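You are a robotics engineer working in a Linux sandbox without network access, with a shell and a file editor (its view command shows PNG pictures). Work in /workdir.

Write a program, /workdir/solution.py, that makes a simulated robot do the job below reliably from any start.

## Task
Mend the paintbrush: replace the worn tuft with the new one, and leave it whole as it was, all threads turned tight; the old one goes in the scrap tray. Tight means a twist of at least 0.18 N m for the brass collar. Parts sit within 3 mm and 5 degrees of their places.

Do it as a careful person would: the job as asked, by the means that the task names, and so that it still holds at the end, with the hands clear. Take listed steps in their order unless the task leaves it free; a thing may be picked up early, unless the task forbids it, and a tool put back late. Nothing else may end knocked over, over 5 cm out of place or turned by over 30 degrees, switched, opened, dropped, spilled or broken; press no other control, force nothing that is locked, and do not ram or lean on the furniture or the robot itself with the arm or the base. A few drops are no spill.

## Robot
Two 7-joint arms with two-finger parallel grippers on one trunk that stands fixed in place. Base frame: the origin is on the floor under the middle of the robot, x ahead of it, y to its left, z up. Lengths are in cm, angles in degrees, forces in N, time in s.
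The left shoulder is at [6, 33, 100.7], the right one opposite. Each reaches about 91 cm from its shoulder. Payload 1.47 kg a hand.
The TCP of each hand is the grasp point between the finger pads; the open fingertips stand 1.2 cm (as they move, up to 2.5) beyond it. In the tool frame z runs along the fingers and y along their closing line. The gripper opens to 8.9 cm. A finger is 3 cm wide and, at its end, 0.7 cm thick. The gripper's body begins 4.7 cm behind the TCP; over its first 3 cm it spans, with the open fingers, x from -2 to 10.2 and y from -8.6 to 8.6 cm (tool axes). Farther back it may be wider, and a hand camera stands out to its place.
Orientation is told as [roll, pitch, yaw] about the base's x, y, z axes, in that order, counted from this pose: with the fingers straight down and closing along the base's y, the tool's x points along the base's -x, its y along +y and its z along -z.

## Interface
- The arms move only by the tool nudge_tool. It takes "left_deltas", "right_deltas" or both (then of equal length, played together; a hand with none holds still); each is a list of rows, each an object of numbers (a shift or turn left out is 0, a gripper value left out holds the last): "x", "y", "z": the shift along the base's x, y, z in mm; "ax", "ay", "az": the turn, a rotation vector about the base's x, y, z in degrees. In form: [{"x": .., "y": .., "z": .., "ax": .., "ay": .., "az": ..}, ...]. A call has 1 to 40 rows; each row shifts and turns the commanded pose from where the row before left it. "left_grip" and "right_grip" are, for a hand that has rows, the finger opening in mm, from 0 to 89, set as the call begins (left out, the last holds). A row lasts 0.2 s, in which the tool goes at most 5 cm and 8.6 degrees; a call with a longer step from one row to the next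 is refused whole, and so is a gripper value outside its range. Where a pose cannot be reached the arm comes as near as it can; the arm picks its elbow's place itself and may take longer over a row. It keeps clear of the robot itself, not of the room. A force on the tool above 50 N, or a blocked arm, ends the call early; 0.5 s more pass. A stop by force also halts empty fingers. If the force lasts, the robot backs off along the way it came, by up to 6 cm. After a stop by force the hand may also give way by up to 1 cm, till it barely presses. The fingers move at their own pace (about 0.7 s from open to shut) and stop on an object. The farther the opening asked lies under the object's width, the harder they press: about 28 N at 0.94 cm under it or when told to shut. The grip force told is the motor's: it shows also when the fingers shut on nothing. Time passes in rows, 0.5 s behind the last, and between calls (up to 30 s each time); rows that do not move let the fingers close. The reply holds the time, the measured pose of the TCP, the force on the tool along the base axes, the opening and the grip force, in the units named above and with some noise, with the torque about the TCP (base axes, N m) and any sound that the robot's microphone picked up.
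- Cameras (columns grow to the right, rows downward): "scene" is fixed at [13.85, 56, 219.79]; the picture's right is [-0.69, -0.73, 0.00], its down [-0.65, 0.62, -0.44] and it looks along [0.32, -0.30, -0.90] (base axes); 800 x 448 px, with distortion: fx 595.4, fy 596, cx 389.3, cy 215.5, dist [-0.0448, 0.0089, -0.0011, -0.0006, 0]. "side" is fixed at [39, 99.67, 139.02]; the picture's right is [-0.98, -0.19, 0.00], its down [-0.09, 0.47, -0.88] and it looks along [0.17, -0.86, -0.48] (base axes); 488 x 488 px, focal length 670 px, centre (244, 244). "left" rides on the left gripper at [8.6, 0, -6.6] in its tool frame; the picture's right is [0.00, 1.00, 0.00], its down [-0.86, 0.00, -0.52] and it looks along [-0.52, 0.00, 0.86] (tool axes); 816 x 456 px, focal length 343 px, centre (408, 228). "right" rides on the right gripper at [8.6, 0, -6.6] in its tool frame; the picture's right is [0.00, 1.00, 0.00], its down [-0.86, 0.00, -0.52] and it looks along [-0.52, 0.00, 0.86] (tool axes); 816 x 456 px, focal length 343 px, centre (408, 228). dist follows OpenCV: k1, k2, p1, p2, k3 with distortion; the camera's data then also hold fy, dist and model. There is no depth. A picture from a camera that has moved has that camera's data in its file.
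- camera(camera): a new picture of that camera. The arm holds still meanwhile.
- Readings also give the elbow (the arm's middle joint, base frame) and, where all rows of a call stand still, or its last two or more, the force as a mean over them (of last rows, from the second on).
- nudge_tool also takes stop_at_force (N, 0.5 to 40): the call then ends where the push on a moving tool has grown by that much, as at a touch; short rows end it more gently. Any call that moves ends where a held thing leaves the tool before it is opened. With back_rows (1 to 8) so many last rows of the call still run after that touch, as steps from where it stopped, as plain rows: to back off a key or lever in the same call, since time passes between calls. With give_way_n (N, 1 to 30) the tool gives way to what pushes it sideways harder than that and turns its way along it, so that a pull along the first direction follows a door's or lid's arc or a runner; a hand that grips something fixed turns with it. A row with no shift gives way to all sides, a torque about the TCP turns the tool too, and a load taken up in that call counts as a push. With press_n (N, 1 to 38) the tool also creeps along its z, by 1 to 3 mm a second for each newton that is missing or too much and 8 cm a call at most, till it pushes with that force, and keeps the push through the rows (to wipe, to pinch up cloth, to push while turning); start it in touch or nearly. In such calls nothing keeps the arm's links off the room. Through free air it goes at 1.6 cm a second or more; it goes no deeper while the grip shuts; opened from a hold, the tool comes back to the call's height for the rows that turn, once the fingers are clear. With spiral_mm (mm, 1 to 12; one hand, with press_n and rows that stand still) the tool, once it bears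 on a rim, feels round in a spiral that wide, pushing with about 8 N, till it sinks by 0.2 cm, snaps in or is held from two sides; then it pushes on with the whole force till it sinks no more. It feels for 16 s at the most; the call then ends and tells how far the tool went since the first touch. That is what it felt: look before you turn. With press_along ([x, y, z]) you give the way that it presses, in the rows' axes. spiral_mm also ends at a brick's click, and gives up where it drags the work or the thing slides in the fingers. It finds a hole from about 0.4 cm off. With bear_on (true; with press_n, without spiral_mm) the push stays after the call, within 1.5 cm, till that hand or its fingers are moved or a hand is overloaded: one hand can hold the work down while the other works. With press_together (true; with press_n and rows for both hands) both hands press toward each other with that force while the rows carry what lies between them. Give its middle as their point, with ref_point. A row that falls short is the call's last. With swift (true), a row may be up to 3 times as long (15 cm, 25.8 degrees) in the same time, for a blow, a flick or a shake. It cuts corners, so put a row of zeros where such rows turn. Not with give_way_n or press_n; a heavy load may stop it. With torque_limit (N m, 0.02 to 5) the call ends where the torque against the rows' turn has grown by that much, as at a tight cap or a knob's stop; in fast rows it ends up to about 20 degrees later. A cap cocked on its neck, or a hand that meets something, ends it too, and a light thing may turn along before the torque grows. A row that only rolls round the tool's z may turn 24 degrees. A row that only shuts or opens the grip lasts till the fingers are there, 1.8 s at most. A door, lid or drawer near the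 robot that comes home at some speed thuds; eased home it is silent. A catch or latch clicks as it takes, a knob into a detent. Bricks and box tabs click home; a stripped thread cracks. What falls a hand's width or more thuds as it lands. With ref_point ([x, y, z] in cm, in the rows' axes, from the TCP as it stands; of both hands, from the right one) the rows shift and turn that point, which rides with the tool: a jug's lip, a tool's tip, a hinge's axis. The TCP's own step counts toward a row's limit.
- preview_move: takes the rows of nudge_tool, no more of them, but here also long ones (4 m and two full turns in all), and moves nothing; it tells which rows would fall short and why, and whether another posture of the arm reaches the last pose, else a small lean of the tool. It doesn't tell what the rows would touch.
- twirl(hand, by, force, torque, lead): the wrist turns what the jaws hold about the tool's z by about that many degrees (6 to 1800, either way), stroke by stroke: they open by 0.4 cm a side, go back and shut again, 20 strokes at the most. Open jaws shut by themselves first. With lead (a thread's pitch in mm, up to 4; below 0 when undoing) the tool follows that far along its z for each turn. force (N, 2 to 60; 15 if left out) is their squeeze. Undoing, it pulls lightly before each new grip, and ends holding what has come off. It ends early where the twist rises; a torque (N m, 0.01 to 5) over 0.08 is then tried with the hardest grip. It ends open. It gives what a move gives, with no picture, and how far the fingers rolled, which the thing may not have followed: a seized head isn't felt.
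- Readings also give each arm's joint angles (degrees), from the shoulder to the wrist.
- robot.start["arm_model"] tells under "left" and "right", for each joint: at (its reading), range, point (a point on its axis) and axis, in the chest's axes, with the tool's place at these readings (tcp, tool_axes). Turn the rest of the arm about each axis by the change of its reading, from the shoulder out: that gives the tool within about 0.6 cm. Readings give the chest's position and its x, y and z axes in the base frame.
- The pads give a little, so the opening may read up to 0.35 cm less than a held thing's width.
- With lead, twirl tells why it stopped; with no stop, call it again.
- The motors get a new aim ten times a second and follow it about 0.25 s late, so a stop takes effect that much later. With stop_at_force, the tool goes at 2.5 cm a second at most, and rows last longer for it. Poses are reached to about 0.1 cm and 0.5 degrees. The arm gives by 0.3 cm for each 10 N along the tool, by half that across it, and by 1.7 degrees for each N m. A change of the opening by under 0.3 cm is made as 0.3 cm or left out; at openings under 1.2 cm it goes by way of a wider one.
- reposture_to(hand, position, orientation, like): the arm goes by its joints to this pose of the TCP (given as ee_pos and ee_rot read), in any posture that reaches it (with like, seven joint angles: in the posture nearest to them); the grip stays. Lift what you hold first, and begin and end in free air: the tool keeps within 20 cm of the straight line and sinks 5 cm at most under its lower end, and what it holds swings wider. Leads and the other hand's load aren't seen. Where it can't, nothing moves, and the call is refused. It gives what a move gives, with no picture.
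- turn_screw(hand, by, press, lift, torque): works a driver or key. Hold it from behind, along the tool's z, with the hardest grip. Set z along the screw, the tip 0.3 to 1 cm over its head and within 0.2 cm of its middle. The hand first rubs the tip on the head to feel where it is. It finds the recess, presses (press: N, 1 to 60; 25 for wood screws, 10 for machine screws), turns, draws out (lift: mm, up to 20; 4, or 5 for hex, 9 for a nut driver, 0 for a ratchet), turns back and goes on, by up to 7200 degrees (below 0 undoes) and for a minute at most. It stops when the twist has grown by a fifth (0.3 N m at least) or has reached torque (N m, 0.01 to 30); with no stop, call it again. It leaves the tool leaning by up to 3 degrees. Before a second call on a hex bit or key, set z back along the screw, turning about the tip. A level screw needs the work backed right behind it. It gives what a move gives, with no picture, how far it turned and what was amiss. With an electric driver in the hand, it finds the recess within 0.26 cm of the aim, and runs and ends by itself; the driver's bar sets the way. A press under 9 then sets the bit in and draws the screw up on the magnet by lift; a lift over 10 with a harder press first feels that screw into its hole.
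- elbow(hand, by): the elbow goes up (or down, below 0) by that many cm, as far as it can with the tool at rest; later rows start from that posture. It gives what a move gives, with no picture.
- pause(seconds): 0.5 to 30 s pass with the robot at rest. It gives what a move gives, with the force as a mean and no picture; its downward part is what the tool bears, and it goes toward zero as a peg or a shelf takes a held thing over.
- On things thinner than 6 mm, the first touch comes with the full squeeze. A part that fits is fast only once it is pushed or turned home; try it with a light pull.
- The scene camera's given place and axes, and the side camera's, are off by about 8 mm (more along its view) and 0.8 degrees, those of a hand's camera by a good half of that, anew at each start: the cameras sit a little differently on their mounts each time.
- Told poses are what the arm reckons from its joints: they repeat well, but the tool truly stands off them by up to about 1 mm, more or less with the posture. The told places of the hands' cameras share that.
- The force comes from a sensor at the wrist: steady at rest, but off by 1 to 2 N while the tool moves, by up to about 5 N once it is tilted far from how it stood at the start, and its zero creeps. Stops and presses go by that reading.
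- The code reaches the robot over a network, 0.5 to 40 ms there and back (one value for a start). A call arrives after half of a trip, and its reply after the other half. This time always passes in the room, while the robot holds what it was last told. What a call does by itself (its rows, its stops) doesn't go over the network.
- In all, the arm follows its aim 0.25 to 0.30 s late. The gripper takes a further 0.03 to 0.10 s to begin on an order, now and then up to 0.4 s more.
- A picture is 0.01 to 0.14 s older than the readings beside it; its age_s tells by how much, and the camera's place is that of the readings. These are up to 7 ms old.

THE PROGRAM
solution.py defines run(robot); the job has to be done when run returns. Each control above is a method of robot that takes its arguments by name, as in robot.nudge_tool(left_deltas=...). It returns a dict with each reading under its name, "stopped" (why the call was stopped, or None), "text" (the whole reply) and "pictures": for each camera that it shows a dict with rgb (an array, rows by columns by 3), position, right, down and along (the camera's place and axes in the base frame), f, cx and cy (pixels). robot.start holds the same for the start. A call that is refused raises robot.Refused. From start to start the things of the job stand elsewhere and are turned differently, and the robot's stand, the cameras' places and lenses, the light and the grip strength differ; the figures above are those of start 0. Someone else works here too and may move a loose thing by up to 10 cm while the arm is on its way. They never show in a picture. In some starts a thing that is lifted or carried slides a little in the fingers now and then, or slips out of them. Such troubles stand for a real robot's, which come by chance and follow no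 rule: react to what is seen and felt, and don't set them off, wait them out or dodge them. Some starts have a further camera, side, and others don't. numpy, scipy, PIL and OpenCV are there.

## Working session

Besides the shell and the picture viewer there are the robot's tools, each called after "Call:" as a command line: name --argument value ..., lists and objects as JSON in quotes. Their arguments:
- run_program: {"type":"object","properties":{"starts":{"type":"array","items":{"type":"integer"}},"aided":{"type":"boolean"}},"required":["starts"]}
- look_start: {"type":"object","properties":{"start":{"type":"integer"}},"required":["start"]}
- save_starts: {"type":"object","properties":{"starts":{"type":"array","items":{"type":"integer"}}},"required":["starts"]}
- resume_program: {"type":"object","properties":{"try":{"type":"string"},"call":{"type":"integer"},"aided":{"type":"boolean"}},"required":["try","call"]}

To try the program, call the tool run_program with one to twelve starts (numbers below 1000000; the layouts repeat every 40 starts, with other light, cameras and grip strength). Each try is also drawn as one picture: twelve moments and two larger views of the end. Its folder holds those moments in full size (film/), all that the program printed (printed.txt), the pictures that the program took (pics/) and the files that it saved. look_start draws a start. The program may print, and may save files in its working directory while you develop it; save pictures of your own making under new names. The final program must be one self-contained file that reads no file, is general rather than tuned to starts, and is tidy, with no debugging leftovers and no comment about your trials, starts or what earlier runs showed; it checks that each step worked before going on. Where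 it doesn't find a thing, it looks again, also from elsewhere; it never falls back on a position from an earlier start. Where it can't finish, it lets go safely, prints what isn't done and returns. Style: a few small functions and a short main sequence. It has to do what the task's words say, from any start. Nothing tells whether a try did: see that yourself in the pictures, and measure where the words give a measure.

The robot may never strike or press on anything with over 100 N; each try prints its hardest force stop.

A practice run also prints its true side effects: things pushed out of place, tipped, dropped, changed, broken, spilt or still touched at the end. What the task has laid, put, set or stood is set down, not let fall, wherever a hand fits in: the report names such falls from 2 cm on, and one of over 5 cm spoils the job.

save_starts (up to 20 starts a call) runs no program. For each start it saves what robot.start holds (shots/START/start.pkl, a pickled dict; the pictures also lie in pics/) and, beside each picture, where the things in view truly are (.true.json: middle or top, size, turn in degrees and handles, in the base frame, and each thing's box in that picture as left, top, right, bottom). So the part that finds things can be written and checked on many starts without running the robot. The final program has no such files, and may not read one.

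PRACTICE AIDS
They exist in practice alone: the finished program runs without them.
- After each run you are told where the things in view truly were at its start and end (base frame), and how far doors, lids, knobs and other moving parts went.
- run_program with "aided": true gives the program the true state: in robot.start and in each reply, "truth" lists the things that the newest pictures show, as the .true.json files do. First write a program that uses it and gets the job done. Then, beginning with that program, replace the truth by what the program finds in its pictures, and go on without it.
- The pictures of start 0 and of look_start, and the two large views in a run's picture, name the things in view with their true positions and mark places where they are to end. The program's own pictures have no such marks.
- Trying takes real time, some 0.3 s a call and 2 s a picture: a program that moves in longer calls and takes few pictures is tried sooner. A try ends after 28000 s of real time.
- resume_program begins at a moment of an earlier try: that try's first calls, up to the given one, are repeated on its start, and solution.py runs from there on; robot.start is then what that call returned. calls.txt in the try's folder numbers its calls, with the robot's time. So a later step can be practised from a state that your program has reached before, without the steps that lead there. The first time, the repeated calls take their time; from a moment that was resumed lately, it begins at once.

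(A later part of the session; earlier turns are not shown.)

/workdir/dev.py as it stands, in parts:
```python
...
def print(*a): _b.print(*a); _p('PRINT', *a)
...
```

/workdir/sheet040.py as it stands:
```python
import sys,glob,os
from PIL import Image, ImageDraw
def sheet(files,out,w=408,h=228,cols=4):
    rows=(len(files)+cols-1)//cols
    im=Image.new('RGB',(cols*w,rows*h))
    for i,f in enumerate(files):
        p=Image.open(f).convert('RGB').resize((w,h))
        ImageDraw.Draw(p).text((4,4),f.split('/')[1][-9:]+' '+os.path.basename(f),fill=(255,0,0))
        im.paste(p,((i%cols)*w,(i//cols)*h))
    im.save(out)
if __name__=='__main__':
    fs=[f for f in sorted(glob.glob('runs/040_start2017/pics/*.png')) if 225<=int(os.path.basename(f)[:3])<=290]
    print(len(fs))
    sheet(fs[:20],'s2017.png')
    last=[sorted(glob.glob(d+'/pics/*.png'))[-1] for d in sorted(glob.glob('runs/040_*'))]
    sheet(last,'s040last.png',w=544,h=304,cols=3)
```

Call:
run_program --starts '[2030,2031,2032,2033,2034,2035,2036,2037,2038,2039]' --aided false

```text
start 2030: the program ran to its end; ended at 467 s after 309 calls; force stops 0; side effects: none; picture: runs/042_start2030/film.png
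truly, at the start (base frame, cm): new tuft middle [66.3, -3.8, 77.7], turned -147.0 degrees; twine bridle middle [60.0, -9.0, 87.9], turned -90.0 degrees; brass collar middle [60.0, -9.0, 85.8], turned -90.0 degrees; worn tuft middle [60.0, -9.0, 88.2], turned -90.0 degrees; scrap tray top [56.6, 9.2, 74.4], turned -71.0 degrees; scrap tray middle [56.6, 9.2, 75.3], turned -71.0 degrees; paintbrush handle middle [60.0, -9.0, 79.9], turned -90.0 degrees; madder red t-shirt middle [48.2, 40.4, 76.6], its own corners (two of the hem, then the upper outer ends) [[50.0, 39.6, 74.1], [46.6, 45.5, 74.1], [44.4, 49.1, 74.5], [54.8, 33.1, 74.1]], the middle of its top edge [48.2, 51.9, 74.1], 24% lying open
truly, at the end (base frame, cm): new tuft middle [60.0, -9.0, 88.2], turned -12.0 degrees; twine bridle middle [60.0, -9.0, 87.9], turned -89.0 degrees; brass collar middle [60.0, -9.0, 85.8], turned -97.0 degrees; worn tuft middle [56.6, 9.7, 78.1], turned -74.0 degrees; scrap tray top [56.6, 9.2, 74.4], turned -71.0 degrees; madder red t-shirt middle [48.2, 40.4, 76.6], its own corners (two of the hem, then the upper outer ends) [[50.0, 39.6, 74.1], [46.6, 45.5, 74.1], [44.4, 49.1, 74.5], [54.8, 33.1, 74.1]], the middle of its top edge [48.2, 51.9, 74.1], 24% lying open; brush stock middle [51.1, -53.0, 75.1], turned -90.0 degrees; locking peg middle [64.1, -46.9, 76.5], turned -90.0 degrees; locking peg middle [64.1, -55.1, 76.5], turned -90.0 degrees; short cane middle [68.7, -51.0, 77.8], turned -90.0 degrees; short cane middle [68.7, -46.9, 77.8], turned -90.0 degrees; short cane middle [68.7, -55.1, 77.8], turned -90.0 degrees; short cane middle [68.7, -42.8, 77.8], turned -90.0 degrees; short cane middle [68.7, -59.2, 77.8], turned -90.0 degrees; rake brush leaflet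 middle [84.4, -70.0, 87.3], turned -90.0 degrees
The brush is mended.

start 2031: the program ran to its end; ended at 516 s after 333 calls; force stops 0; side effects: none; picture: runs/042_start2031/film.png
truly, at the start (base frame, cm): new tuft middle [69.7, -21.7, 77.7], turned -73.0 degrees; twine bridle middle [60.0, 1.0, 87.9], turned -90.0 degrees; brass collar middle [60.0, 1.0, 85.8], turned -90.0 degrees; worn tuft middle [60.0, 1.0, 88.2], turned -90.0 degrees; scrap tray top [50.4, 12.6, 74.4], turned -126.0 degrees; scrap tray middle [50.4, 12.6, 75.3], turned -126.0 degrees; paintbrush handle middle [60.0, 1.0, 79.9], turned -90.0 degrees
truly, at the end (base frame, cm): new tuft middle [60.0, 1.0, 88.2], turned -54.0 degrees; twine bridle middle [59.9, 1.0, 87.9], turned -90.0 degrees; brass collar middle [60.0, 1.0, 85.8], turned 59.0 degrees; worn tuft middle [50.3, 12.9, 78.1], turned 32.0 degrees; scrap tray top [50.4, 12.6, 74.4], turned -126.0 degrees; madder red t-shirt middle [48.2, 50.4, 76.6], its own corners (two of the hem, then the upper outer ends) [[50.0, 49.7, 74.1], [46.6, 55.5, 74.1], [44.4, 59.1, 74.5], [54.8, 43.1, 74.1]], the middle of its top edge [48.1, 61.9, 74.1], 24% lying open; brush stock middle [51.1, -43.0, 75.1], turned -90.0 degrees; locking peg middle [64.1, -45.1, 76.5], turned -90.0 degrees; short cane middle [68.7, -49.2, 77.8], turned -90.0 degrees; short cane middle [68.7, -45.1, 77.8], turned -90.0 degrees; locking peg middle [64.1, -36.9, 76.5], turned -90.0 degrees; short cane middle [68.7, -41.0, 77.8], turned -90.0 degrees; short cane middle [68.7, -36.9, 77.8], turned -90.0 degrees; short cane middle [68.7, -32.8, 77.8], turned -90.0 degrees; brush yoke middle [52.0, -78.0, 74.5], turned -87.0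 degrees; rake brush leaflet middle [84.4, -60.0, 87.3], turned -90.0 degrees
The brush is mended.

start 2032: the program ran to its end; ended at 587 s after 397 calls; force stops 0; side effects: none; picture: runs/042_start2032/film.png
truly, at the start (base frame, cm): new tuft middle [69.3, -13.5, 77.7], turned 96.0 degrees; twine bridle middle [65.0, 1.0, 87.9], turned -90.0 degrees; brass collar middle [65.0, 1.0, 85.8], turned -90.0 degrees; worn tuft middle [65.0, 1.0, 88.2], turned -90.0 degrees; scrap tray top [59.5, 17.7, 74.4], turned -99.0 degrees; scrap tray middle [59.5, 17.7, 75.3], turned -99.0 degrees; paintbrush handle middle [65.0, 1.0, 79.9], turned -90.0 degrees
truly, at the end (base frame, cm): new tuft middle [65.0, 1.0, 88.2], turned 108.0 degrees; twine bridle middle [65.1, 1.1, 87.9], turned -90.0 degrees; brass collar middle [65.0, 1.0, 85.8], turned 62.0 degrees; worn tuft middle [59.4, 18.4, 78.1], turned -76.0 degrees; scrap tray top [59.5, 17.7, 74.4], turned -99.0 degrees; madder red t-shirt middle [53.2, 50.4, 76.6], its own corners (two of the hem, then the upper outer ends) [[55.0, 49.7, 74.1], [51.6, 55.5, 74.1], [49.4, 59.1, 74.5], [59.8, 43.1, 74.1]], the middle of its top edge [53.1, 61.9, 74.1], 24% lying open; brush stock middle [56.1, -43.0, 75.1], turned -90.0 degrees; locking peg middle [69.1, -45.1, 76.5], turned -90.0 degrees; locking peg middle [69.1, -36.9, 76.5], turned -90.0 degrees; short cane middle [73.7, -49.2, 77.8], turned -90.0 degrees; short cane middle [73.7, -45.1, 77.8], turned -90.0 degrees; short cane middle [73.7, -41.0, 77.8], turned -90.0 degrees; short cane middle [73.7, -36.9, 77.8], turned -90.0 degrees; short cane middle [73.7, -32.8, 77.8], turned -90.0 degrees; brush yoke middle [57.0, -78.0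, 74.5], turned -87.0 degrees; scrap tray middle [59.5, 17.7, 75.3], turned -99.0 degrees
Trying again: the brass collar is not where it was.
The brush is mended.

start 2033: the program ran to its end; ended at 441 s after 302 calls; force stops 0; side effects: none; picture: runs/042_start2033/film.png
truly, at the start (base frame, cm): new tuft middle [53.7, -17.0, 77.7], turned -63.0 degrees; twine bridle middle [60.0, -4.0, 87.9], turned -90.0 degrees; brass collar middle [60.0, -4.0, 85.8], turned -90.0 degrees; worn tuft middle [60.0, -4.0, 88.2], turned -90.0 degrees; scrap tray top [51.8, 9.2, 74.4], turned -54.0 degrees; paintbrush handle middle [60.0, -4.0, 79.9], turned -90.0 degrees; scrap tray middle [51.8, 9.2, 75.3], turned -54.0 degrees; locking peg middle [64.1, -41.9, 76.5], turned -90.0 degrees; short cane middle [68.7, -37.8, 77.8], turned -90.0 degrees
truly, at the end (base frame, cm): new tuft middle [60.0, -3.9, 88.2], turned -53.0 degrees; twine bridle middle [59.9, -3.9, 87.9], turned -90.0 degrees; brass collar middle [60.0, -4.0, 85.8], turned -92.0 degrees; worn tuft middle [51.3, 9.6, 78.1], turned -74.0 degrees; scrap tray top [51.8, 9.2, 74.4], turned -54.0 degrees; madder red t-shirt middle [48.2, 45.4, 76.6], its own corners (two of the hem, then the upper outer ends) [[50.0, 44.7, 74.1], [46.6, 50.5, 74.1], [44.4, 54.1, 74.5], [54.8, 38.1, 74.1]], the middle of its top edge [48.2, 56.9, 74.1], 24% lying open; brush stock middle [51.1, -48.0, 75.1], turned -90.0 degrees; locking peg middle [64.1, -50.1, 76.5], turned -90.0 degrees; locking peg middle [64.1, -41.9, 76.5], turned -90.0 degrees; short cane middle [68.7, -50.1, 77.8], turned -90.0 degrees; short cane middle [68.7, -46.0, 77.8], turned -90.0 degrees; short cane middle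 [68.7, -54.2, 77.8], turned -90.0 degrees; short cane middle [68.7, -41.9, 77.8], turned -90.0 degrees; short cane middle [68.7, -37.8, 77.8], turned -90.0 degrees; rake brush leaflet middle [84.4, -65.0, 87.3], turned -90.0 degrees; brush yoke middle [52.0, -83.0, 74.5], turned -87.0 degrees
The brush is mended.

start 2034: the program ran to its end; ended at 456 s after 313 calls; force stops 0; side effects: none; picture: runs/042_start2034/film.png
truly, at the start (base frame, cm): new tuft middle [52.3, 0.2, 77.7], turned 7.0 degrees; twine bridle middle [60.0, -9.0, 87.9], turned -90.0 degrees; brass collar middle [60.0, -9.0, 85.8], turned -90.0 degrees; worn tuft middle [60.0, -9.0, 88.2], turned -90.0 degrees; scrap tray top [61.3, 10.3, 74.4], turned -86.0 degrees; paintbrush handle middle [60.0, -9.0, 79.9], turned -90.0 degrees
truly, at the end (base frame, cm): new tuft middle [60.0, -9.0, 88.2], turned -5.0 degrees; twine bridle middle [59.9, -8.9, 87.9], turned -110.0 degrees; brass collar middle [60.0, -9.0, 85.8], turned -96.0 degrees; worn tuft middle [61.3, 10.9, 78.1], turned -76.0 degrees; scrap tray top [61.3, 10.3, 74.4], turned -86.0 degrees; madder red t-shirt middle [48.2, 40.4, 76.6], its own corners (two of the hem, then the upper outer ends) [[50.0, 39.6, 74.1], [46.6, 45.5, 74.1], [44.4, 49.1, 74.5], [54.8, 33.1, 74.1]], the middle of its top edge [48.2, 51.9, 74.1], 24% lying open; brush stock middle [51.1, -53.0, 75.1], turned -90.0 degrees; locking peg middle [64.1, -46.9, 76.5], turned -90.0 degrees; locking peg middle [64.1, -55.1, 76.5], turned -90.0 degrees; short cane middle [68.7, -51.0, 77.8], turned -90.0 degrees; short cane middle [68.7, -46.9, 77.8], turned -90.0 degrees; short cane middle [68.7, -55.1, 77.8], turned -90.0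 degrees; short cane middle [68.7, -42.8, 77.8], turned -90.0 degrees; short cane middle [68.7, -59.2, 77.8], turned -90.0 degrees; rake brush leaflet middle [84.4, -70.0, 87.3], turned -90.0 degrees
The brush is mended.

start 2035: the program ran to its end; ended at 474 s after 316 calls; force stops 0; side effects: none; picture: runs/042_start2035/film.png
truly, at the start (base frame, cm): new tuft middle [68.7, -6.4, 77.7], turned 140.0 degrees; twine bridle middle [65.0, 6.0, 87.9], turned -90.0 degrees; brass collar middle [65.0, 6.0, 85.8], turned -90.0 degrees; worn tuft middle [65.0, 6.0, 88.2], turned -90.0 degrees; scrap tray top [57.9, 22.7, 74.4], turned -98.0 degrees; scrap tray middle [57.9, 22.7, 75.3], turned -98.0 degrees; paintbrush handle middle [65.0, 6.0, 79.9], turned -90.0 degrees; madder red t-shirt middle [53.2, 55.4, 76.6], its own corners (two of the hem, then the upper outer ends) [[55.0, 54.6, 74.1], [51.6, 60.5, 74.1], [49.4, 64.1, 74.5], [59.8, 48.1, 74.1]], the middle of its top edge [53.2, 66.9, 74.1], 24% lying open
truly, at the end (base frame, cm): new tuft middle [65.0, 6.0, 88.2], turned 137.0 degrees; twine bridle middle [65.0, 5.9, 87.9], turned -90.0 degrees; brass collar middle [65.0, 6.0, 85.8], turned 64.0 degrees; worn tuft middle [57.7, 23.3, 78.1], turned -76.0 degrees; scrap tray top [57.9, 22.7, 74.4], turned -98.0 degrees; madder red t-shirt middle [53.2, 55.4, 76.6], its own corners (two of the hem, then the upper outer ends) [[55.0, 54.6, 74.1], [51.6, 60.5, 74.1], [49.4, 64.1, 74.5], [59.8, 48.1, 74.1]], the middle of its top edge [53.2, 66.9, 74.1], 24% lying open; brush stock middle [56.1, -38.0, 75.1], turned -90.0 degrees; locking peg middle [69.1, -40.1, 76.5], turned -90.0 degrees; short cane middle [73.7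, -44.2, 77.8], turned -90.0 degrees; short cane middle [73.7, -40.1, 77.8], turned -90.0 degrees; locking peg middle [69.1, -31.9, 76.5], turned -90.0 degrees; brush yoke middle [57.0, -73.0, 74.5], turned -87.0 degrees; short cane middle [73.7, -36.0, 77.8], turned -90.0 degrees; short cane middle [73.7, -31.9, 77.8], turned -90.0 degrees; scrap tray middle [57.9, 22.7, 75.3], turned -98.0 degrees; short cane middle [73.7, -27.8, 77.8], turned -90.0 degrees
The brush is mended.

start 2036: the program ran to its end; ended at 506 s after 326 calls; force stops 0; side effects: none; picture: runs/042_start2036/film.png
truly, at the start (base frame, cm): new tuft middle [59.9, -17.4, 77.7], turned -74.0 degrees; twine bridle middle [60.0, 1.0, 87.9], turned -90.0 degrees; brass collar middle [60.0, 1.0, 85.8], turned -90.0 degrees; worn tuft middle [60.0, 1.0, 88.2], turned -90.0 degrees; scrap tray top [57.0, 19.3, 74.4], turned -78.0 degrees; scrap tray middle [57.0, 19.3, 75.3], turned -78.0 degrees; paintbrush handle middle [60.0, 1.0, 79.9], turned -90.0 degrees; madder red t-shirt middle [48.2, 50.4, 76.6], its own corners (two of the hem, then the upper outer ends) [[50.0, 49.7, 74.1], [46.6, 55.5, 74.1], [44.4, 59.1, 74.5], [54.8, 43.1, 74.1]], the middle of its top edge [48.1, 61.9, 74.1], 24% lying open
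truly, at the end (base frame, cm): new tuft middle [60.0, 1.0, 88.2], turned -61.0 degrees; twine bridle middle [60.1, 1.0, 87.9], turned -90.0 degrees; brass collar middle [60.0, 1.0, 85.8], turned 117.0 degrees; worn tuft middle [57.0, 19.9, 78.1], turned -73.0 degrees; scrap tray top [57.0, 19.3, 74.4], turned -78.0 degrees; madder red t-shirt middle [48.2, 50.4, 76.6], its own corners (two of the hem, then the upper outer ends) [[50.0, 49.7, 74.1], [46.6, 55.5, 74.1], [44.4, 59.1, 74.5], [54.8, 43.1, 74.1]], the middle of its top edge [48.1, 61.9, 74.1], 24% lying open; brush stock middle [51.1, -43.0, 75.1], turned -90.0 degrees; locking peg middle [64.1, -45.1, 76.5], turned -90.0 degrees; short cane middle [68.7, -49.2, 77.8], turned -90.0 degrees; short cane middle [68.7, -45.1, 77.8], turned -90.0 degrees; locking peg middle [64.1, -36.9, 76.5], turned -90.0 degrees; short cane middle [68.7, -41.0, 77.8], turned -90.0 degrees; short cane middle [68.7, -36.9, 77.8], turned -90.0 degrees; short cane middle [68.7, -32.8, 77.8], turned -90.0 degrees; brush yoke middle [52.0, -78.0, 74.5], turned -87.0 degrees; rake brush leaflet middle [84.4, -60.0, 87.3], turned -90.0 degrees
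The brush is mended.

start 2037: the program ran to its end; ended at 489 s after 323 calls; force stops 0; side effects: none; picture: runs/042_start2037/film.png
truly, at the start (base frame, cm): new tuft middle [64.4, -18.4, 77.7], turned -128.0 degrees; twine bridle middle [60.0, -9.0, 87.9], turned -90.0 degrees; brass collar middle [60.0, -9.0, 85.8], turned -90.0 degrees; worn tuft middle [60.0, -9.0, 88.2], turned -90.0 degrees; scrap tray top [49.4, 3.8, 74.4], turned -106.0 degrees; scrap tray middle [49.4, 3.8, 75.3], turned -106.0 degrees; paintbrush handle middle [60.0, -9.0, 79.9], turned -90.0 degrees
truly, at the end (base frame, cm): new tuft middle [60.0, -9.0, 88.2], turned -33.0 degrees; twine bridle middle [60.0, -8.8, 87.9], turned -88.0 degrees; brass collar middle [60.0, -9.0, 85.8], turned -95.0 degrees; worn tuft middle [49.1, 4.2, 78.1], turned -69.0 degrees; scrap tray top [49.4, 3.8, 74.4], turned -106.0 degrees; brush stock middle [51.1, -53.0, 75.1], turned -90.0 degrees; madder red t-shirt middle [48.2, 40.4, 76.6], its own corners (two of the hem, then the upper outer ends) [[50.0, 39.7, 74.1], [46.6, 45.5, 74.1], [44.4, 49.1, 74.5], [54.8, 33.1, 74.1]], the middle of its top edge [48.2, 51.9, 74.1], 24% lying open; locking peg middle [64.1, -46.9, 76.5], turned -90.0 degrees; locking peg middle [64.1, -55.1, 76.5], turned -90.0 degrees; short cane middle [68.7, -51.0, 77.8], turned -90.0 degrees; short cane middle [68.7, -46.9, 77.8], turned -90.0 degrees; short cane middle [68.7, -55.1, 77.8], turned -90.0 degrees; short cane middle [68.7, -42.8, 77.8], turned -90.0 degrees; short cane middle [68.7, -59.2, 77.8], turned -90.0 degrees; rake brush leaflet middle [84.4, -70.0, 87.3], turned -90.0 degrees
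Trying again: the clamp ring is not where it was.
The brush is mended.

start 2038: the program ran to its end; ended at 508 s after 327 calls; force stops 0; side effects: none; picture: runs/042_start2038/film.png
truly, at the start (base frame, cm): new tuft middle [45.5, -12.9, 77.7], turned 150.0 degrees; twine bridle middle [60.0, 1.0, 87.9], turned -90.0 degrees; brass collar middle [60.0, 1.0, 85.8], turned -90.0 degrees; worn tuft middle [60.0, 1.0, 88.2], turned -90.0 degrees; scrap tray top [61.5, 20.0, 74.4], turned -93.0 degrees; paintbrush handle middle [60.0, 1.0, 79.9], turned -90.0 degrees
truly, at the end (base frame, cm): new tuft middle [60.0, 1.1, 88.2], turned 166.0 degrees; twine bridle middle [60.1, 1.0, 87.9], turned -64.0 degrees; brass collar middle [60.0, 1.0, 85.8], turned 68.0 degrees; worn tuft middle [61.7, 20.7, 78.1], turned -72.0 degrees; scrap tray top [61.5, 20.0, 74.4], turned -93.0 degrees; madder red t-shirt middle [48.2, 50.4, 76.6], its own corners (two of the hem, then the upper outer ends) [[50.0, 49.7, 74.1], [46.6, 55.5, 74.1], [44.4, 59.1, 74.5], [54.8, 43.1, 74.1]], the middle of its top edge [48.1, 61.9, 74.1], 24% lying open; brush stock middle [51.1, -43.0, 75.1], turned -90.0 degrees; locking peg middle [64.1, -45.1, 76.5], turned -90.0 degrees; short cane middle [68.7, -49.2, 77.8], turned -90.0 degrees; short cane middle [68.7, -45.1, 77.8], turned -90.0 degrees; locking peg middle [64.1, -36.9, 76.5], turned -90.0 degrees; short cane middle [68.7, -41.0, 77.8], turned -90.0 degrees; short cane middle [68.7, -36.9, 77.8], turned -90.0 degrees; short cane middle [68.7, -32.8, 77.8], turned -90.0 degrees; brush yoke middle [52.0, -78.0, 74.5], turned -87.0 degrees; rake brush leaflet middle [84.4, -60.0, 87.3], turned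 -90.0 degrees
Trying again: the twine bridle slipped out.
The brush is mended.

start 2039: the program ran to its end; ended at 548 s after 345 calls; force stops 0; side effects: none; picture: runs/042_start2039/film.png
truly, at the start (base frame, cm): new tuft middle [69.0, -6.9, 77.7], turned 72.0 degrees; twine bridle middle [65.0, 1.0, 87.9], turned -90.0 degrees; brass collar middle [65.0, 1.0, 85.8], turned -90.0 degrees; worn tuft middle [65.0, 1.0, 88.2], turned -90.0 degrees; scrap tray top [62.9, 17.3, 74.4], turned -104.0 degrees
truly, at the end (base frame, cm): new tuft middle [65.0, 1.0, 88.2], turned -44.0 degrees; twine bridle middle [65.1, 1.0, 87.9], turned -91.0 degrees; brass collar middle [65.0, 1.0, 85.8], turned 62.0 degrees; worn tuft middle [62.9, 18.0, 78.1], turned -76.0 degrees; scrap tray top [62.9, 17.3, 74.4], turned -104.0 degrees; madder red t-shirt middle [53.2, 50.4, 76.6], its own corners (two of the hem, then the upper outer ends) [[55.0, 49.6, 74.1], [51.6, 55.5, 74.1], [49.4, 59.1, 74.5], [59.8, 43.1, 74.1]], the middle of its top edge [53.2, 61.9, 74.1], 24% lying open; brush stock middle [56.1, -43.0, 75.1], turned -90.0 degrees; locking peg middle [69.1, -45.1, 76.5], turned -90.0 degrees; locking peg middle [69.1, -36.9, 76.5], turned -90.0 degrees; short cane middle [73.7, -49.2, 77.8], turned -90.0 degrees; short cane middle [73.7, -45.1, 77.8], turned -90.0 degrees; short cane middle [73.7, -41.0, 77.8], turned -90.0 degrees; short cane middle [73.7, -36.9, 77.8], turned -90.0 degrees; short cane middle [73.7, -32.8, 77.8], turned -90.0 degrees; brush yoke middle [57.0, -78.0, 74.5], turned -87.0 degrees; rake brush leaflet middle [89.4, -60.0, 87.3], turned -90.0 degrees
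Trying again: the brass collar slipped out.
The brush is mended.
```

Call:
run_program --starts '[2040,2041,2042,2043,2044,2045,2046,2047,2048,2049]' --aided false

```text
start 2040: the program ran to its end; ended at 478 s after 315 calls; force stops 0; side effects: none; picture: runs/043_start2040/film.png
truly, at the start (base frame, cm): new tuft middle [66.9, 18.0, 77.7], turned -177.0 degrees; twine bridle middle [65.0, 6.0, 87.9], turned -90.0 degrees; brass collar middle [65.0, 6.0, 85.8], turned -90.0 degrees; worn tuft middle [65.0, 6.0, 88.2], turned -90.0 degrees; scrap tray top [56.0, 24.0, 74.4], turned -59.0 degrees; scrap tray middle [56.0, 24.0, 75.3], turned -59.0 degrees; paintbrush handle middle [65.0, 6.0, 79.9], turned -90.0 degrees
truly, at the end (base frame, cm): new tuft middle [65.0, 6.1, 88.2], turned 149.0 degrees; twine bridle middle [65.0, 6.0, 87.9], turned -90.0 degrees; brass collar middle [65.0, 6.0, 85.8], turned 65.0 degrees; worn tuft middle [55.8, 24.4, 78.1], turned -75.0 degrees; scrap tray top [56.0, 24.0, 74.4], turned -59.0 degrees; madder red t-shirt middle [53.2, 55.4, 76.6], its own corners (two of the hem, then the upper outer ends) [[55.0, 54.7, 74.1], [51.6, 60.5, 74.1], [49.4, 64.1, 74.5], [59.8, 48.1, 74.1]], the middle of its top edge [53.1, 66.9, 74.1], 24% lying open; brush stock middle [56.1, -38.0, 75.1], turned -90.0 degrees; locking peg middle [69.1, -40.1, 76.5], turned -90.0 degrees; short cane middle [73.7, -44.2, 77.8], turned -90.0 degrees; short cane middle [73.7, -40.1, 77.8], turned -90.0 degrees; locking peg middle [69.1, -31.9, 76.5], turned -90.0 degrees; brush yoke middle [57.0, -73.0, 74.5], turned -87.0 degrees; short cane middle [73.7, -36.0, 77.8], turned -90.0 degrees; scrap tray middle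 [56.0, 24.0, 75.3], turned -59.0 degrees; short cane middle [73.7, -31.9, 77.8], turned -90.0 degrees; short cane middle [73.7, -27.8, 77.8], turned -90.0 degrees
The brush is mended.

start 2041: the program ran to its end; ended at 588 s after 379 calls; force stops 0; side effects: none; picture: runs/043_start2041/film.png
truly, at the start (base frame, cm): new tuft middle [66.2, -15.5, 77.7], turned -69.0 degrees; twine bridle middle [60.0, 6.0, 87.9], turned -90.0 degrees; brass collar middle [60.0, 6.0, 85.8], turned -90.0 degrees; worn tuft middle [60.0, 6.0, 88.2], turned -90.0 degrees; scrap tray top [62.7, 25.1, 74.4], turned -86.0 degrees; paintbrush handle middle [60.0, 6.0, 79.9], turned -90.0 degrees; locking peg middle [64.1, -31.9, 76.5], turned -90.0 degrees; brush stock middle [51.1, -38.0, 75.1], turned -90.0 degrees; short cane middle [68.7, -27.8, 77.8], turned -90.0 degrees; short cane middle [68.7, -31.9, 77.8], turned -90.0 degrees; locking peg middle [64.1, -40.1, 76.5], turned -90.0 degrees; short cane middle [68.7, -36.0, 77.8], turned -90.0 degrees
truly, at the end (base frame, cm): new tuft middle [60.0, 6.0, 88.2], turned -51.0 degrees; twine bridle middle [60.0, 6.0, 87.9], turned -89.0 degrees; brass collar middle [60.0, 6.0, 85.8], turned -95.0 degrees; worn tuft middle [62.9, 25.8, 78.1], turned -80.0 degrees; scrap tray top [62.7, 25.1, 74.4], turned -86.0 degrees; madder red t-shirt middle [48.2, 55.4, 76.6], its own corners (two of the hem, then the upper outer ends) [[50.0, 54.7, 74.1], [46.6, 60.5, 74.1], [44.4, 64.1, 74.5], [54.8, 48.1, 74.1]], the middle of its top edge [48.1, 66.9, 74.1], 24% lying open; brush stock middle [51.1, -38.0, 75.1], turned -90.0 degrees; locking peg middle [64.1, -40.1, 76.5], turned -90.0 degrees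; short cane middle [68.7, -44.2, 77.8], turned -90.0 degrees; short cane middle [68.7, -40.1, 77.8], turned -90.0 degrees; locking peg middle [64.1, -31.9, 76.5], turned -90.0 degrees; short cane middle [68.7, -36.0, 77.8], turned -90.0 degrees; short cane middle [68.7, -31.9, 77.8], turned -90.0 degrees; brush yoke middle [52.0, -73.0, 74.5], turned -87.0 degrees; short cane middle [68.7, -27.8, 77.8], turned -90.0 degrees; scrap tray middle [62.7, 25.1, 75.3], turned -86.0 degrees
Trying again: the brass collar slipped out.
The brush is mended.

start 2042: the program ran to its end; ended at 520 s after 340 calls; force stops 0; side effects: none; picture: runs/043_start2042/film.png
truly, at the start (base frame, cm): new tuft middle [53.4, -15.3, 77.7], turned -172.0 degrees; twine bridle middle [60.0, 1.0, 87.9], turned -90.0 degrees; brass collar middle [60.0, 1.0, 85.8], turned -90.0 degrees; worn tuft middle [60.0, 1.0, 88.2], turned -90.0 degrees; scrap tray top [51.7, 13.1, 74.4], turned -110.0 degrees; scrap tray middle [51.7, 13.1, 75.3], turned -110.0 degrees; paintbrush handle middle [60.0, 1.0, 79.9], turned -90.0 degrees; madder red t-shirt middle [48.2, 50.4, 76.6], its own corners (two of the hem, then the upper outer ends) [[50.0, 49.7, 74.1], [46.6, 55.5, 74.1], [44.4, 59.1, 74.5], [54.8, 43.1, 74.1]], the middle of its top edge [48.1, 61.9, 74.1], 24% lying open
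truly, at the end (base frame, cm): new tuft middle [60.0, 1.0, 88.2], turned -160.0 degrees; twine bridle middle [60.1, 1.1, 87.9], turned -90.0 degrees; brass collar middle [60.0, 1.0, 85.8], turned 118.0 degrees; worn tuft middle [51.4, 13.7, 78.1], turned -81.0 degrees; scrap tray top [51.7, 13.1, 74.4], turned -110.0 degrees; madder red t-shirt middle [48.2, 50.4, 76.6], its own corners (two of the hem, then the upper outer ends) [[50.0, 49.7, 74.1], [46.6, 55.5, 74.1], [44.4, 59.1, 74.5], [54.8, 43.1, 74.1]], the middle of its top edge [48.1, 61.9, 74.1], 24% lying open; brush stock middle [51.1, -43.0, 75.1], turned -90.0 degrees; locking peg middle [64.1, -45.1, 76.5], turned -90.0 degrees; short cane middle [68.7, -49.2, 77.8], turned -90.0 degrees; short cane middle [68.7, -45.1, 77.8], turned -90.0 degrees; locking peg middle [64.1, -36.9, 76.5], turned -90.0 degrees; short cane middle [68.7, -41.0, 77.8], turned -90.0 degrees; short cane middle [68.7, -36.9, 77.8], turned -90.0 degrees; short cane middle [68.7, -32.8, 77.8], turned -90.0 degrees; brush yoke middle [52.0, -78.0, 74.5], turned -87.0 degrees; rake brush leaflet middle [84.4, -60.0, 87.3], turned -90.0 degrees
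Trying again: the clamp ring is not where it was.
The brush is mended.

start 2043: the program ran to its end; ended at 483 s after 323 calls; force stops 0; side effects: none; picture: runs/043_start2043/film.png
truly, at the start (base frame, cm): new tuft middle [57.0, 11.2, 77.7], turned 137.0 degrees; twine bridle middle [65.0, 1.0, 87.9], turned -90.0 degrees; brass collar middle [65.0, 1.0, 85.8], turned -90.0 degrees; worn tuft middle [65.0, 1.0, 88.2], turned -90.0 degrees; scrap tray top [67.1, 19.8, 74.4], turned -92.0 degrees; paintbrush handle middle [65.0, 1.0, 79.9], turned -90.0 degrees; brush stock middle [56.1, -43.0, 75.1], turned -90.0 degrees; locking peg middle [69.1, -36.9, 76.5], turned -90.0 degrees; short cane middle [73.7, -32.8, 77.8], turned -90.0 degrees
truly, at the end (base frame, cm): new tuft middle [65.0, 1.0, 88.2], turned 129.0 degrees; twine bridle middle [64.9, 1.1, 87.9], turned -90.0 degrees; brass collar middle [65.0, 1.0, 85.8], turned 59.0 degrees; worn tuft middle [67.2, 20.4, 78.1], turned -74.0 degrees; scrap tray top [67.1, 19.8, 74.4], turned -92.0 degrees; madder red t-shirt middle [53.2, 50.4, 76.6], its own corners (two of the hem, then the upper outer ends) [[55.0, 49.7, 74.1], [51.6, 55.5, 74.1], [49.4, 59.1, 74.5], [59.8, 43.1, 74.1]], the middle of its top edge [53.1, 61.9, 74.1], 24% lying open; brush stock middle [56.1, -43.0, 75.1], turned -90.0 degrees; locking peg middle [69.1, -45.1, 76.5], turned -90.0 degrees; locking peg middle [69.1, -36.9, 76.5], turned -90.0 degrees; short cane middle [73.7, -49.2, 77.8], turned -90.0 degrees; short cane middle [73.7, -45.1, 77.8], turned -90.0 degrees; short cane middle [73.7, -41.0, 77.8], turned -90.0 degrees; short cane middle [73.7, -36.9, 77.8], turned -90.0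 degrees; short cane middle [73.7, -32.8, 77.8], turned -90.0 degrees; brush yoke middle [57.0, -78.0, 74.5], turned -87.0 degrees; scrap tray middle [67.1, 19.8, 75.3], turned -92.0 degrees
The brush is mended.

start 2044: the program ran to its end; ended at 657 s after 483 calls; force stops 0; side effects: none; picture: runs/043_start2044/film.png
truly, at the start (base frame, cm): new tuft middle [63.9, -10.8, 77.7], turned 116.0 degrees; twine bridle middle [60.0, 1.0, 87.9], turned -90.0 degrees; brass collar middle [60.0, 1.0, 85.8], turned -90.0 degrees; worn tuft middle [60.0, 1.0, 88.2], turned -90.0 degrees; scrap tray top [64.5, 17.0, 74.4], turned -115.0 degrees; paintbrush handle middle [60.0, 1.0, 79.9], turned -90.0 degrees
truly, at the end (base frame, cm): new tuft middle [60.0, 1.0, 88.2], turned 67.0 degrees; twine bridle middle [60.1, 1.0, 87.9], turned -89.0 degrees; brass collar middle [60.0, 1.0, 85.8], turned 60.0 degrees; worn tuft middle [64.6, 17.8, 78.1], turned 36.0 degrees; scrap tray top [64.5, 17.0, 74.4], turned -115.0 degrees; madder red t-shirt middle [48.2, 50.4, 76.6], its own corners (two of the hem, then the upper outer ends) [[50.0, 49.6, 74.1], [46.6, 55.5, 74.1], [44.4, 59.1, 74.5], [54.8, 43.1, 74.1]], the middle of its top edge [48.2, 61.9, 74.1], 24% lying open; brush stock middle [51.1, -43.0, 75.1], turned -90.0 degrees; locking peg middle [64.1, -45.1, 76.5], turned -90.0 degrees; short cane middle [68.7, -49.2, 77.8], turned -90.0 degrees; short cane middle [68.7, -45.1, 77.8], turned -90.0 degrees; locking peg middle [64.1, -36.9, 76.5], turned -90.0 degrees; short cane middle [68.7, -41.0, 77.8], turned -90.0 degrees; short cane middle [68.7, -36.9, 77.8], turned -90.0 degrees; short cane middle [68.7, -32.8, 77.8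], turned -90.0 degrees; brush yoke middle [52.0, -78.0, 74.5], turned -87.0 degrees; rake brush leaflet middle [84.4, -60.0, 87.3], turned -90.0 degrees
Trying again: the new tuft doesn't go on.
The brush is mended.

start 2045: the program ran to its end; ended at 504 s after 325 calls; force stops 0; side effects: none; picture: runs/043_start2045/film.png
truly, at the start (base frame, cm): new tuft middle [62.1, -14.1, 77.7], turned -10.0 degrees; twine bridle middle [60.0, 1.0, 87.9], turned -90.0 degrees; brass collar middle [60.0, 1.0, 85.8], turned -90.0 degrees; worn tuft middle [60.0, 1.0, 88.2], turned -90.0 degrees; scrap tray top [49.1, 15.5, 74.4], turned -74.0 degrees; scrap tray middle [49.1, 15.5, 75.3], turned -74.0 degrees; paintbrush handle middle [60.0, 1.0, 79.9], turned -90.0 degrees; locking peg middle [64.1, -36.9, 76.5], turned -90.0 degrees; brush stock middle [51.1, -43.0, 75.1], turned -90.0 degrees; short cane middle [68.7, -32.8, 77.8], turned -90.0 degrees; madder red t-shirt middle [48.2, 50.4, 76.6], its own corners (two of the hem, then the upper outer ends) [[50.0, 49.7, 74.1], [46.6, 55.5, 74.1], [44.4, 59.1, 74.5], [54.8, 43.1, 74.1]], the middle of its top edge [48.1, 61.9, 74.1], 24% lying open; short cane middle [68.7, -36.9, 77.8], turned -90.0 degrees
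truly, at the end (base frame, cm): new tuft middle [60.0, 1.0, 88.2], turned 3.0 degrees; twine bridle middle [60.0, 1.0, 87.9], turned -90.0 degrees; brass collar middle [60.0, 1.0, 85.8], turned 60.0 degrees; worn tuft middle [48.7, 15.8, 78.1], turned -81.0 degrees; scrap tray top [49.1, 15.5, 74.4], turned -74.0 degrees; madder red t-shirt middle [48.2, 50.4, 76.6], its own corners (two of the hem, then the upper outer ends) [[50.0, 49.7, 74.1], [46.6, 55.5, 74.1], [44.4, 59.1, 74.5], [54.8, 43.1, 74.1]], the middle of its top edge [48.1, 61.9, 74.1], 24% lying open; brush stock middle [51.1, -43.0, 75.1], turned -90.0 degrees; locking peg middle [64.1, -45.1, 76.5], turned -90.0 degrees; short cane middle [68.7, -49.2, 77.8], turned -90.0 degrees; short cane middle [68.7, -45.1, 77.8], turned -90.0 degrees; locking peg middle [64.1, -36.9, 76.5], turned -90.0 degrees; short cane middle [68.7, -41.0, 77.8], turned -90.0 degrees; short cane middle [68.7, -36.9, 77.8], turned -90.0 degrees; short cane middle [68.7, -32.8, 77.8], turned -90.0 degrees; brush yoke middle [52.0, -78.0, 74.5], turned -87.0 degrees; rake brush leaflet middle [84.4, -60.0, 87.3], turned -90.0 degrees
The brush is mended.

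start 2046: the program ran to its end; ended at 467 s after 306 calls; force stops 0; side effects: none; picture: runs/043_start2046/film.png
truly, at the start (base frame, cm): new tuft middle [72.1, -24.6, 77.7], turned -165.0 degrees; twine bridle middle [65.0, -4.0, 87.9], turned -90.0 degrees; brass collar middle [65.0, -4.0, 85.8], turned -90.0 degrees; worn tuft middle [65.0, -4.0, 88.2], turned -90.0 degrees; scrap tray top [59.8, 12.0, 74.4], turned -93.0 degrees; scrap tray middle [59.8, 12.0, 75.3], turned -93.0 degrees; paintbrush handle middle [65.0, -4.0, 79.9], turned -90.0 degrees; madder red t-shirt middle [53.2, 45.4, 76.6], its own corners (two of the hem, then the upper outer ends) [[55.0, 44.6, 74.1], [51.6, 50.5, 74.1], [49.4, 54.1, 74.5], [59.8, 38.1, 74.1]], the middle of its top edge [53.2, 56.9, 74.1], 24% lying open
truly, at the end (base frame, cm): new tuft middle [65.0, -4.0, 88.2], turned -149.0 degrees; twine bridle middle [65.0, -4.0, 87.9], turned -89.0 degrees; brass collar middle [65.0, -4.0, 85.8], turned -94.0 degrees; worn tuft middle [59.5, 12.5, 78.1], turned -76.0 degrees; scrap tray top [59.8, 12.0, 74.4], turned -93.0 degrees; madder red t-shirt middle [53.2, 45.4, 76.6], its own corners (two of the hem, then the upper outer ends) [[55.0, 44.6, 74.1], [51.6, 50.5, 74.1], [49.4, 54.1, 74.5], [59.8, 38.1, 74.1]], the middle of its top edge [53.2, 56.9, 74.1], 24% lying open; brush stock middle [56.1, -48.0, 75.1], turned -90.0 degrees; locking peg middle [69.1, -50.1, 76.5], turned -90.0 degrees; locking peg middle [69.1, -41.9, 76.5], turned -90.0 degrees; short cane middle [73.7, -50.1, 77.8], turned -90.0 degrees; short cane middle [73.7, -46.0, 77.8], turned -90.0 degrees; short cane middle [73.7, -54.2, 77.8], turned -90.0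 degrees; short cane middle [73.7, -41.9, 77.8], turned -90.0 degrees; short cane middle [73.7, -37.8, 77.8], turned -90.0 degrees; brush yoke middle [57.0, -83.0, 74.5], turned -87.0 degrees
The brush is mended.

start 2047: the program ran to its end; ended at 525 s after 343 calls; force stops 0; side effects: none; picture: runs/043_start2047/film.png
truly, at the start (base frame, cm): new tuft middle [60.5, 10.1, 77.7], turned -170.0 degrees; twine bridle middle [60.0, 1.0, 87.9], turned -90.0 degrees; brass collar middle [60.0, 1.0, 85.8], turned -90.0 degrees; worn tuft middle [60.0, 1.0, 88.2], turned -90.0 degrees; scrap tray top [57.8, -13.2, 74.4], turned -160.0 degrees; scrap tray middle [57.8, -13.2, 75.3], turned -160.0 degrees; paintbrush handle middle [60.0, 1.0, 79.9], turned -90.0 degrees; locking peg middle [64.1, -36.9, 76.5], turned -90.0 degrees; brush stock middle [51.1, -43.0, 75.1], turned -90.0 degrees; short cane middle [68.7, -32.8, 77.8], turned -90.0 degrees; short cane middle [68.7, -36.9, 77.8], turned -90.0 degrees
truly, at the end (base frame, cm): new tuft middle [60.0, 1.0, 88.2], turned -69.0 degrees; twine bridle middle [60.0, 1.0, 87.9], turned -89.0 degrees; brass collar middle [60.0, 1.0, 85.8], turned 60.0 degrees; worn tuft middle [57.5, -13.7, 78.1], turned -142.0 degrees; scrap tray top [57.8, -13.2, 74.4], turned -160.0 degrees; madder red t-shirt middle [48.2, 50.4, 76.6], its own corners (two of the hem, then the upper outer ends) [[50.0, 49.7, 74.1], [46.6, 55.5, 74.1], [44.4, 59.1, 74.5], [54.8, 43.1, 74.1]], the middle of its top edge [48.1, 61.9, 74.1], 24% lying open; brush stock middle [51.1, -43.0, 75.1], turned -90.0 degrees; locking peg middle [64.1, -45.1, 76.5], turned -90.0 degrees; short cane middle [68.7,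 -49.2, 77.8], turned -90.0 degrees; short cane middle [68.7, -45.1, 77.8], turned -90.0 degrees; locking peg middle [64.1, -36.9, 76.5], turned -90.0 degrees; short cane middle [68.7, -41.0, 77.8], turned -90.0 degrees; short cane middle [68.7, -36.9, 77.8], turned -90.0 degrees; short cane middle [68.7, -32.8, 77.8], turned -90.0 degrees; brush yoke middle [52.0, -78.0, 74.5], turned -87.0 degrees; rake brush leaflet middle [84.4, -60.0, 87.3], turned -90.0 degrees
The brush is mended.

start 2048: the program ran to its end; ended at 481 s after 318 calls; force stops 0; side effects: none; picture: runs/043_start2048/film.png
truly, at the start (base frame, cm): new tuft middle [59.4, -12.2, 77.7], turned 155.0 degrees; twine bridle middle [65.0, -4.0, 87.9], turned -90.0 degrees; brass collar middle [65.0, -4.0, 85.8], turned -90.0 degrees; worn tuft middle [65.0, -4.0, 88.2], turned -90.0 degrees; scrap tray top [68.5, 11.5, 74.4], turned -114.0 degrees; paintbrush handle middle [65.0, -4.0, 79.9], turned -90.0 degrees
truly, at the end (base frame, cm): new tuft middle [65.0, -4.0, 88.2], turned 69.0 degrees; twine bridle middle [64.9, -3.9, 87.9], turned -89.0 degrees; brass collar middle [65.0, -4.0, 85.8], turned -95.0 degrees; worn tuft middle [68.5, 12.1, 78.1], turned -77.0 degrees; scrap tray top [68.5, 11.5, 74.4], turned -114.0 degrees; madder red t-shirt middle [53.2, 45.4, 76.6], its own corners (two of the hem, then the upper outer ends) [[55.0, 44.7, 74.1], [51.6, 50.5, 74.1], [49.4, 54.1, 74.5], [59.8, 38.1, 74.1]], the middle of its top edge [53.2, 56.9, 74.1], 24% lying open; brush stock middle [56.1, -48.0, 75.1], turned -90.0 degrees; locking peg middle [69.1, -50.1, 76.5], turned -90.0 degrees; locking peg middle [69.1, -41.9, 76.5], turned -90.0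 degrees; short cane middle [73.7, -50.1, 77.8], turned -90.0 degrees; short cane middle [73.7, -46.0, 77.8], turned -90.0 degrees; short cane middle [73.7, -54.2, 77.8], turned -90.0 degrees; short cane middle [73.7, -41.9, 77.8], turned -90.0 degrees; short cane middle [73.7, -37.8, 77.8], turned -90.0 degrees; brush yoke middle [57.0, -83.0, 74.5], turned -87.0 degrees
The brush is mended.

start 2049: the program ran to its end; ended at 696 s after 379 calls; force stops 0; side effects: none; picture: runs/043_start2049/film.png
truly, at the start (base frame, cm): new tuft middle [67.5, 13.0, 77.7], turned 5.0 degrees; twine bridle middle [60.0, 11.0, 87.9], turned -90.0 degrees; brass collar middle [60.0, 11.0, 85.8], turned -90.0 degrees; worn tuft middle [60.0, 11.0, 88.2], turned -90.0 degrees; scrap tray top [55.7, 23.7, 74.4], turned -63.0 degrees; scrap tray middle [55.7, 23.7, 75.3], turned -63.0 degrees; paintbrush handle middle [60.0, 11.0, 79.9], turned -90.0 degrees; madder red t-shirt middle [48.2, 60.4, 76.6], its own corners (two of the hem, then the upper outer ends) [[50.0, 59.7, 74.1], [46.6, 65.5, 74.1], [44.4, 69.1, 74.5], [54.8, 53.1, 74.1]], the middle of its top edge [48.1, 71.9, 74.1], 24% lying open; brush stock middle [51.1, -33.0, 75.1], turned -90.0 degrees; short cane middle [68.7, -22.8, 77.8], turned -90.0 degrees
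truly, at the end (base frame, cm): new tuft middle [60.1, 11.1, 88.2], turned -180.0 degrees; clamp ring middle [53.1, 8.4, 74.4], turned -102.0 degrees; twine bridle middle [48.8, 11.0, 74.9], turned -95.0 degrees; brass collar middle [60.1, -1.0, 75.1], turned 131.0 degrees; worn tuft middle [55.5, 24.3, 78.1], turned -77.0 degrees; scrap tray top [55.7, 23.7, 74.4], turned -63.0 degrees; madder red t-shirt middle [48.2, 60.4, 76.6], its own corners (two of the hem, then the upper outer ends) [[50.0, 59.7, 74.1], [46.6, 65.5, 74.1], [44.4, 69.1, 74.5], [54.8, 53.1, 74.1]], the middle of its top edge [48.1, 71.9, 74.1], 24% lying open; brush stock middle [51.1, -33.0, 75.1], turned -90.0 degrees; locking peg middle [64.1, -35.1, 76.5], turned -90.0 degrees; short cane middle [68.7, -39.2, 77.8], turned -90.0 degrees; brush yoke middle [52.0, -68.0, 74.5], turned -87.0 degrees; short cane middle [68.7, -35.1, 77.8], turned -90.0 degrees; short cane middle [68.7, -31.0, 77.8], turned -90.0 degrees; locking peg middle [64.1, -26.9, 76.5], turned -90.0 degrees; scrap tray middle [55.7, 23.7, 75.3], turned -63.0 degrees; short cane middle [68.7, -26.9, 77.8], turned -90.0 degrees
Trying again: the clamp ring is not where it was.
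Trying again: the left hand was stopped in row 1 (left hand): the force on the tool changed by as much as was asked; the commanded pose now lies on the row's line, as far along as the tool got.
Trying again: the left hand was stopped in row 1 (left hand): the force on the tool changed by as much as was asked; the commanded pose now lies on the row's line, as far along as the tool got.
Trying again: the left hand was stopped in row 1 (left hand): the force on the tool changed by as much as was asked; the commanded pose now lies on the row's line, as far along as the tool got.
Trying again: the left hand was stopped in row 1 (left hand): the force on the tool changed by as much as was asked; the commanded pose now lies on the row's line, as far along as the tool got.
Trying again: the left hand was stopped in row 1 (left hand): the force on the tool changed by as much as was asked; the commanded pose now lies on the row's line, as far along as the tool got.
Trying again: the left hand was stopped in row 1 (left hand): the force on the tool changed by as much as was asked; the commanded pose now lies on the row's line, as far along as the tool got.
Trying again: the left hand was stopped in row 1 (left hand): the force on the tool changed by as much as was asked; the commanded pose now lies on the row's line, as far along as the tool got.
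Trying again: the left hand was stopped in row 1 (left hand): the force on the tool changed by as much as was asked; the commanded pose now lies on the row's line, as far along as the tool got.
Trying again: the left hand was stopped in row 1 (left hand): the force on the tool changed by as much as was asked; the commanded pose now lies on the row's line, as far along as the tool got.
Stopped: the clamp ring could not be handled. Not done: put back the clamp ring; screw the brass collar tight; put back the twine bridle.
```

```bash
cd /workdir && python - <<'E'
import glob,os
from sheet040 import sheet
fs=sorted(glob.glob('runs/043_start2049/pics/*.png'))
print([os.path.basename(f) for f in fs[28:]])
E
sed -n 180,262p runs/043_start2049/calls.txt | awk '{printf "%s; ", $0}'
```

```text
['191_left.png', '193_left.png', '198_left.png', '202_left.png', '204_left.png', '207_left.png', '209_left.png', '211_left.png', '213_left.png', '216_left.png', '221_left.png', '228_left.png', '230_left.png', '232_left.png', '235_left.png', '237_left.png', '239_left.png', '241_left.png', '248_left.png', '254_left.png', '256_left.png', '259_left.png', '261_left.png', '263_left.png', '265_left.png', '267_left.png', '273_left.png', '279_left.png', '281_left.png', '284_left.png', '286_left.png', '288_left.png', '290_left.png', '292_left.png', '298_left.png', '304_left.png', '306_left.png', '308_left.png', '311_left.png', '313_left.png', '315_left.png', '317_left.png', '322_left.png', '329_left.png', '331_left.png', '333_left.png', '335_left.png', '337_left.png', '339_left.png', '342_left.png', '348_left.png', '354_left.png', '356_left.png', '359_left.png', '361_left.png', '363_left.png', '365_left.png', '367_left.png', '373_left.png', '380_left.png', '382_left.png', '384_left.png', '386_left.png',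 '388_left.png', '390_left.png', '392_left.png', '396_left.png', '404_left.png', '406_left.png', '408_left.png', '410_left.png', '412_left.png', '414_left.png', '417_left.png', '422_left.png']
180 297.2 s nudge_tool; 181 297.2 s camera; 182 303.2 s nudge_tool; 183 303.3 s camera; 184 304.1 s nudge_tool; 185 304.9 s nudge_tool; 186 305.7 s nudge_tool; 187 313.1 s nudge_tool; 188 313.1 s camera; 189 314.0 s nudge_tool; 190 315.6 s nudge_tool; 191 317.4 s nudge_tool; 192 320.5 s nudge_tool; 193 321.8 s nudge_tool; 194 321.8 s camera; 195 327.7 s nudge_tool; 196 327.7 s camera; 197 334.7 s nudge_tool; 198 334.7 s camera; 199 337.9 s nudge_tool; 200 337.9 s camera; 201 341.1 s nudge_tool; 202 341.2 s camera; 203 344.2 s nudge_tool; 204 344.2 s camera; 205 350.1 s nudge_tool; 206 350.1 s camera; 207 351.0 s nudge_tool; 208 351.7 s nudge_tool; 209 359.3 s nudge_tool; 210 360.1 s nudge_tool; 211 360.8 s nudge_tool; 212 360.9 s camera; 213 361.7 s nudge_tool; 214 363.3 s nudge_tool; 215 365.0 s nudge_tool; 216 368.2 s nudge_tool; 217 369.5 s nudge_tool; 218 369.5 s camera; 219 375.7 s nudge_tool; 220 375.7 s camera; 221 382.6 s nudge_tool; 222 382.6 s camera; 223 385.8 s nudge_tool; 224 385.9 s camera; 225 389.2 s nudge_tool; 226 389.3 s camera; 227 392.3 s nudge_tool; 228 392.3 s camera; 229 397.5 s nudge_tool; 230 397.5 s camera; 231 398.5 s nudge_tool; 232 399.3 s nudge_tool; 233 400.0 s nudge_tool; 234 407.5 s nudge_tool; 235 407.5 s camera; 236 408.3 s nudge_tool; 237 410.0 s nudge_tool; 238 411.7 s nudge_tool; 239 414.9 s nudge_tool; 240 416.2 s nudge_tool; 241 416.2 s camera; 242 422.3 s nudge_tool; 243 422.3 s camera; 244 429.0 s nudge_tool; 245 429.0 s camera; 246 432.3 s nudge_tool; 247 432.4 s camera; 248 435.6 s nudge_tool; 249 435.6 s camera; 250 438.6 s nudge_tool;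 251 438.6 s camera; 252 444.7 s nudge_tool; 253 444.7 s camera; 254 445.6 s nudge_tool; 255 453.0 s nudge_tool; 256 453.8 s nudge_tool; 257 454.6 s nudge_tool; 258 454.7 s camera; 259 455.5 s nudge_tool; 260 457.2 s nudge_tool; 261 458.9 s nudge_tool; 262 462.1 s nudge_tool; 
```

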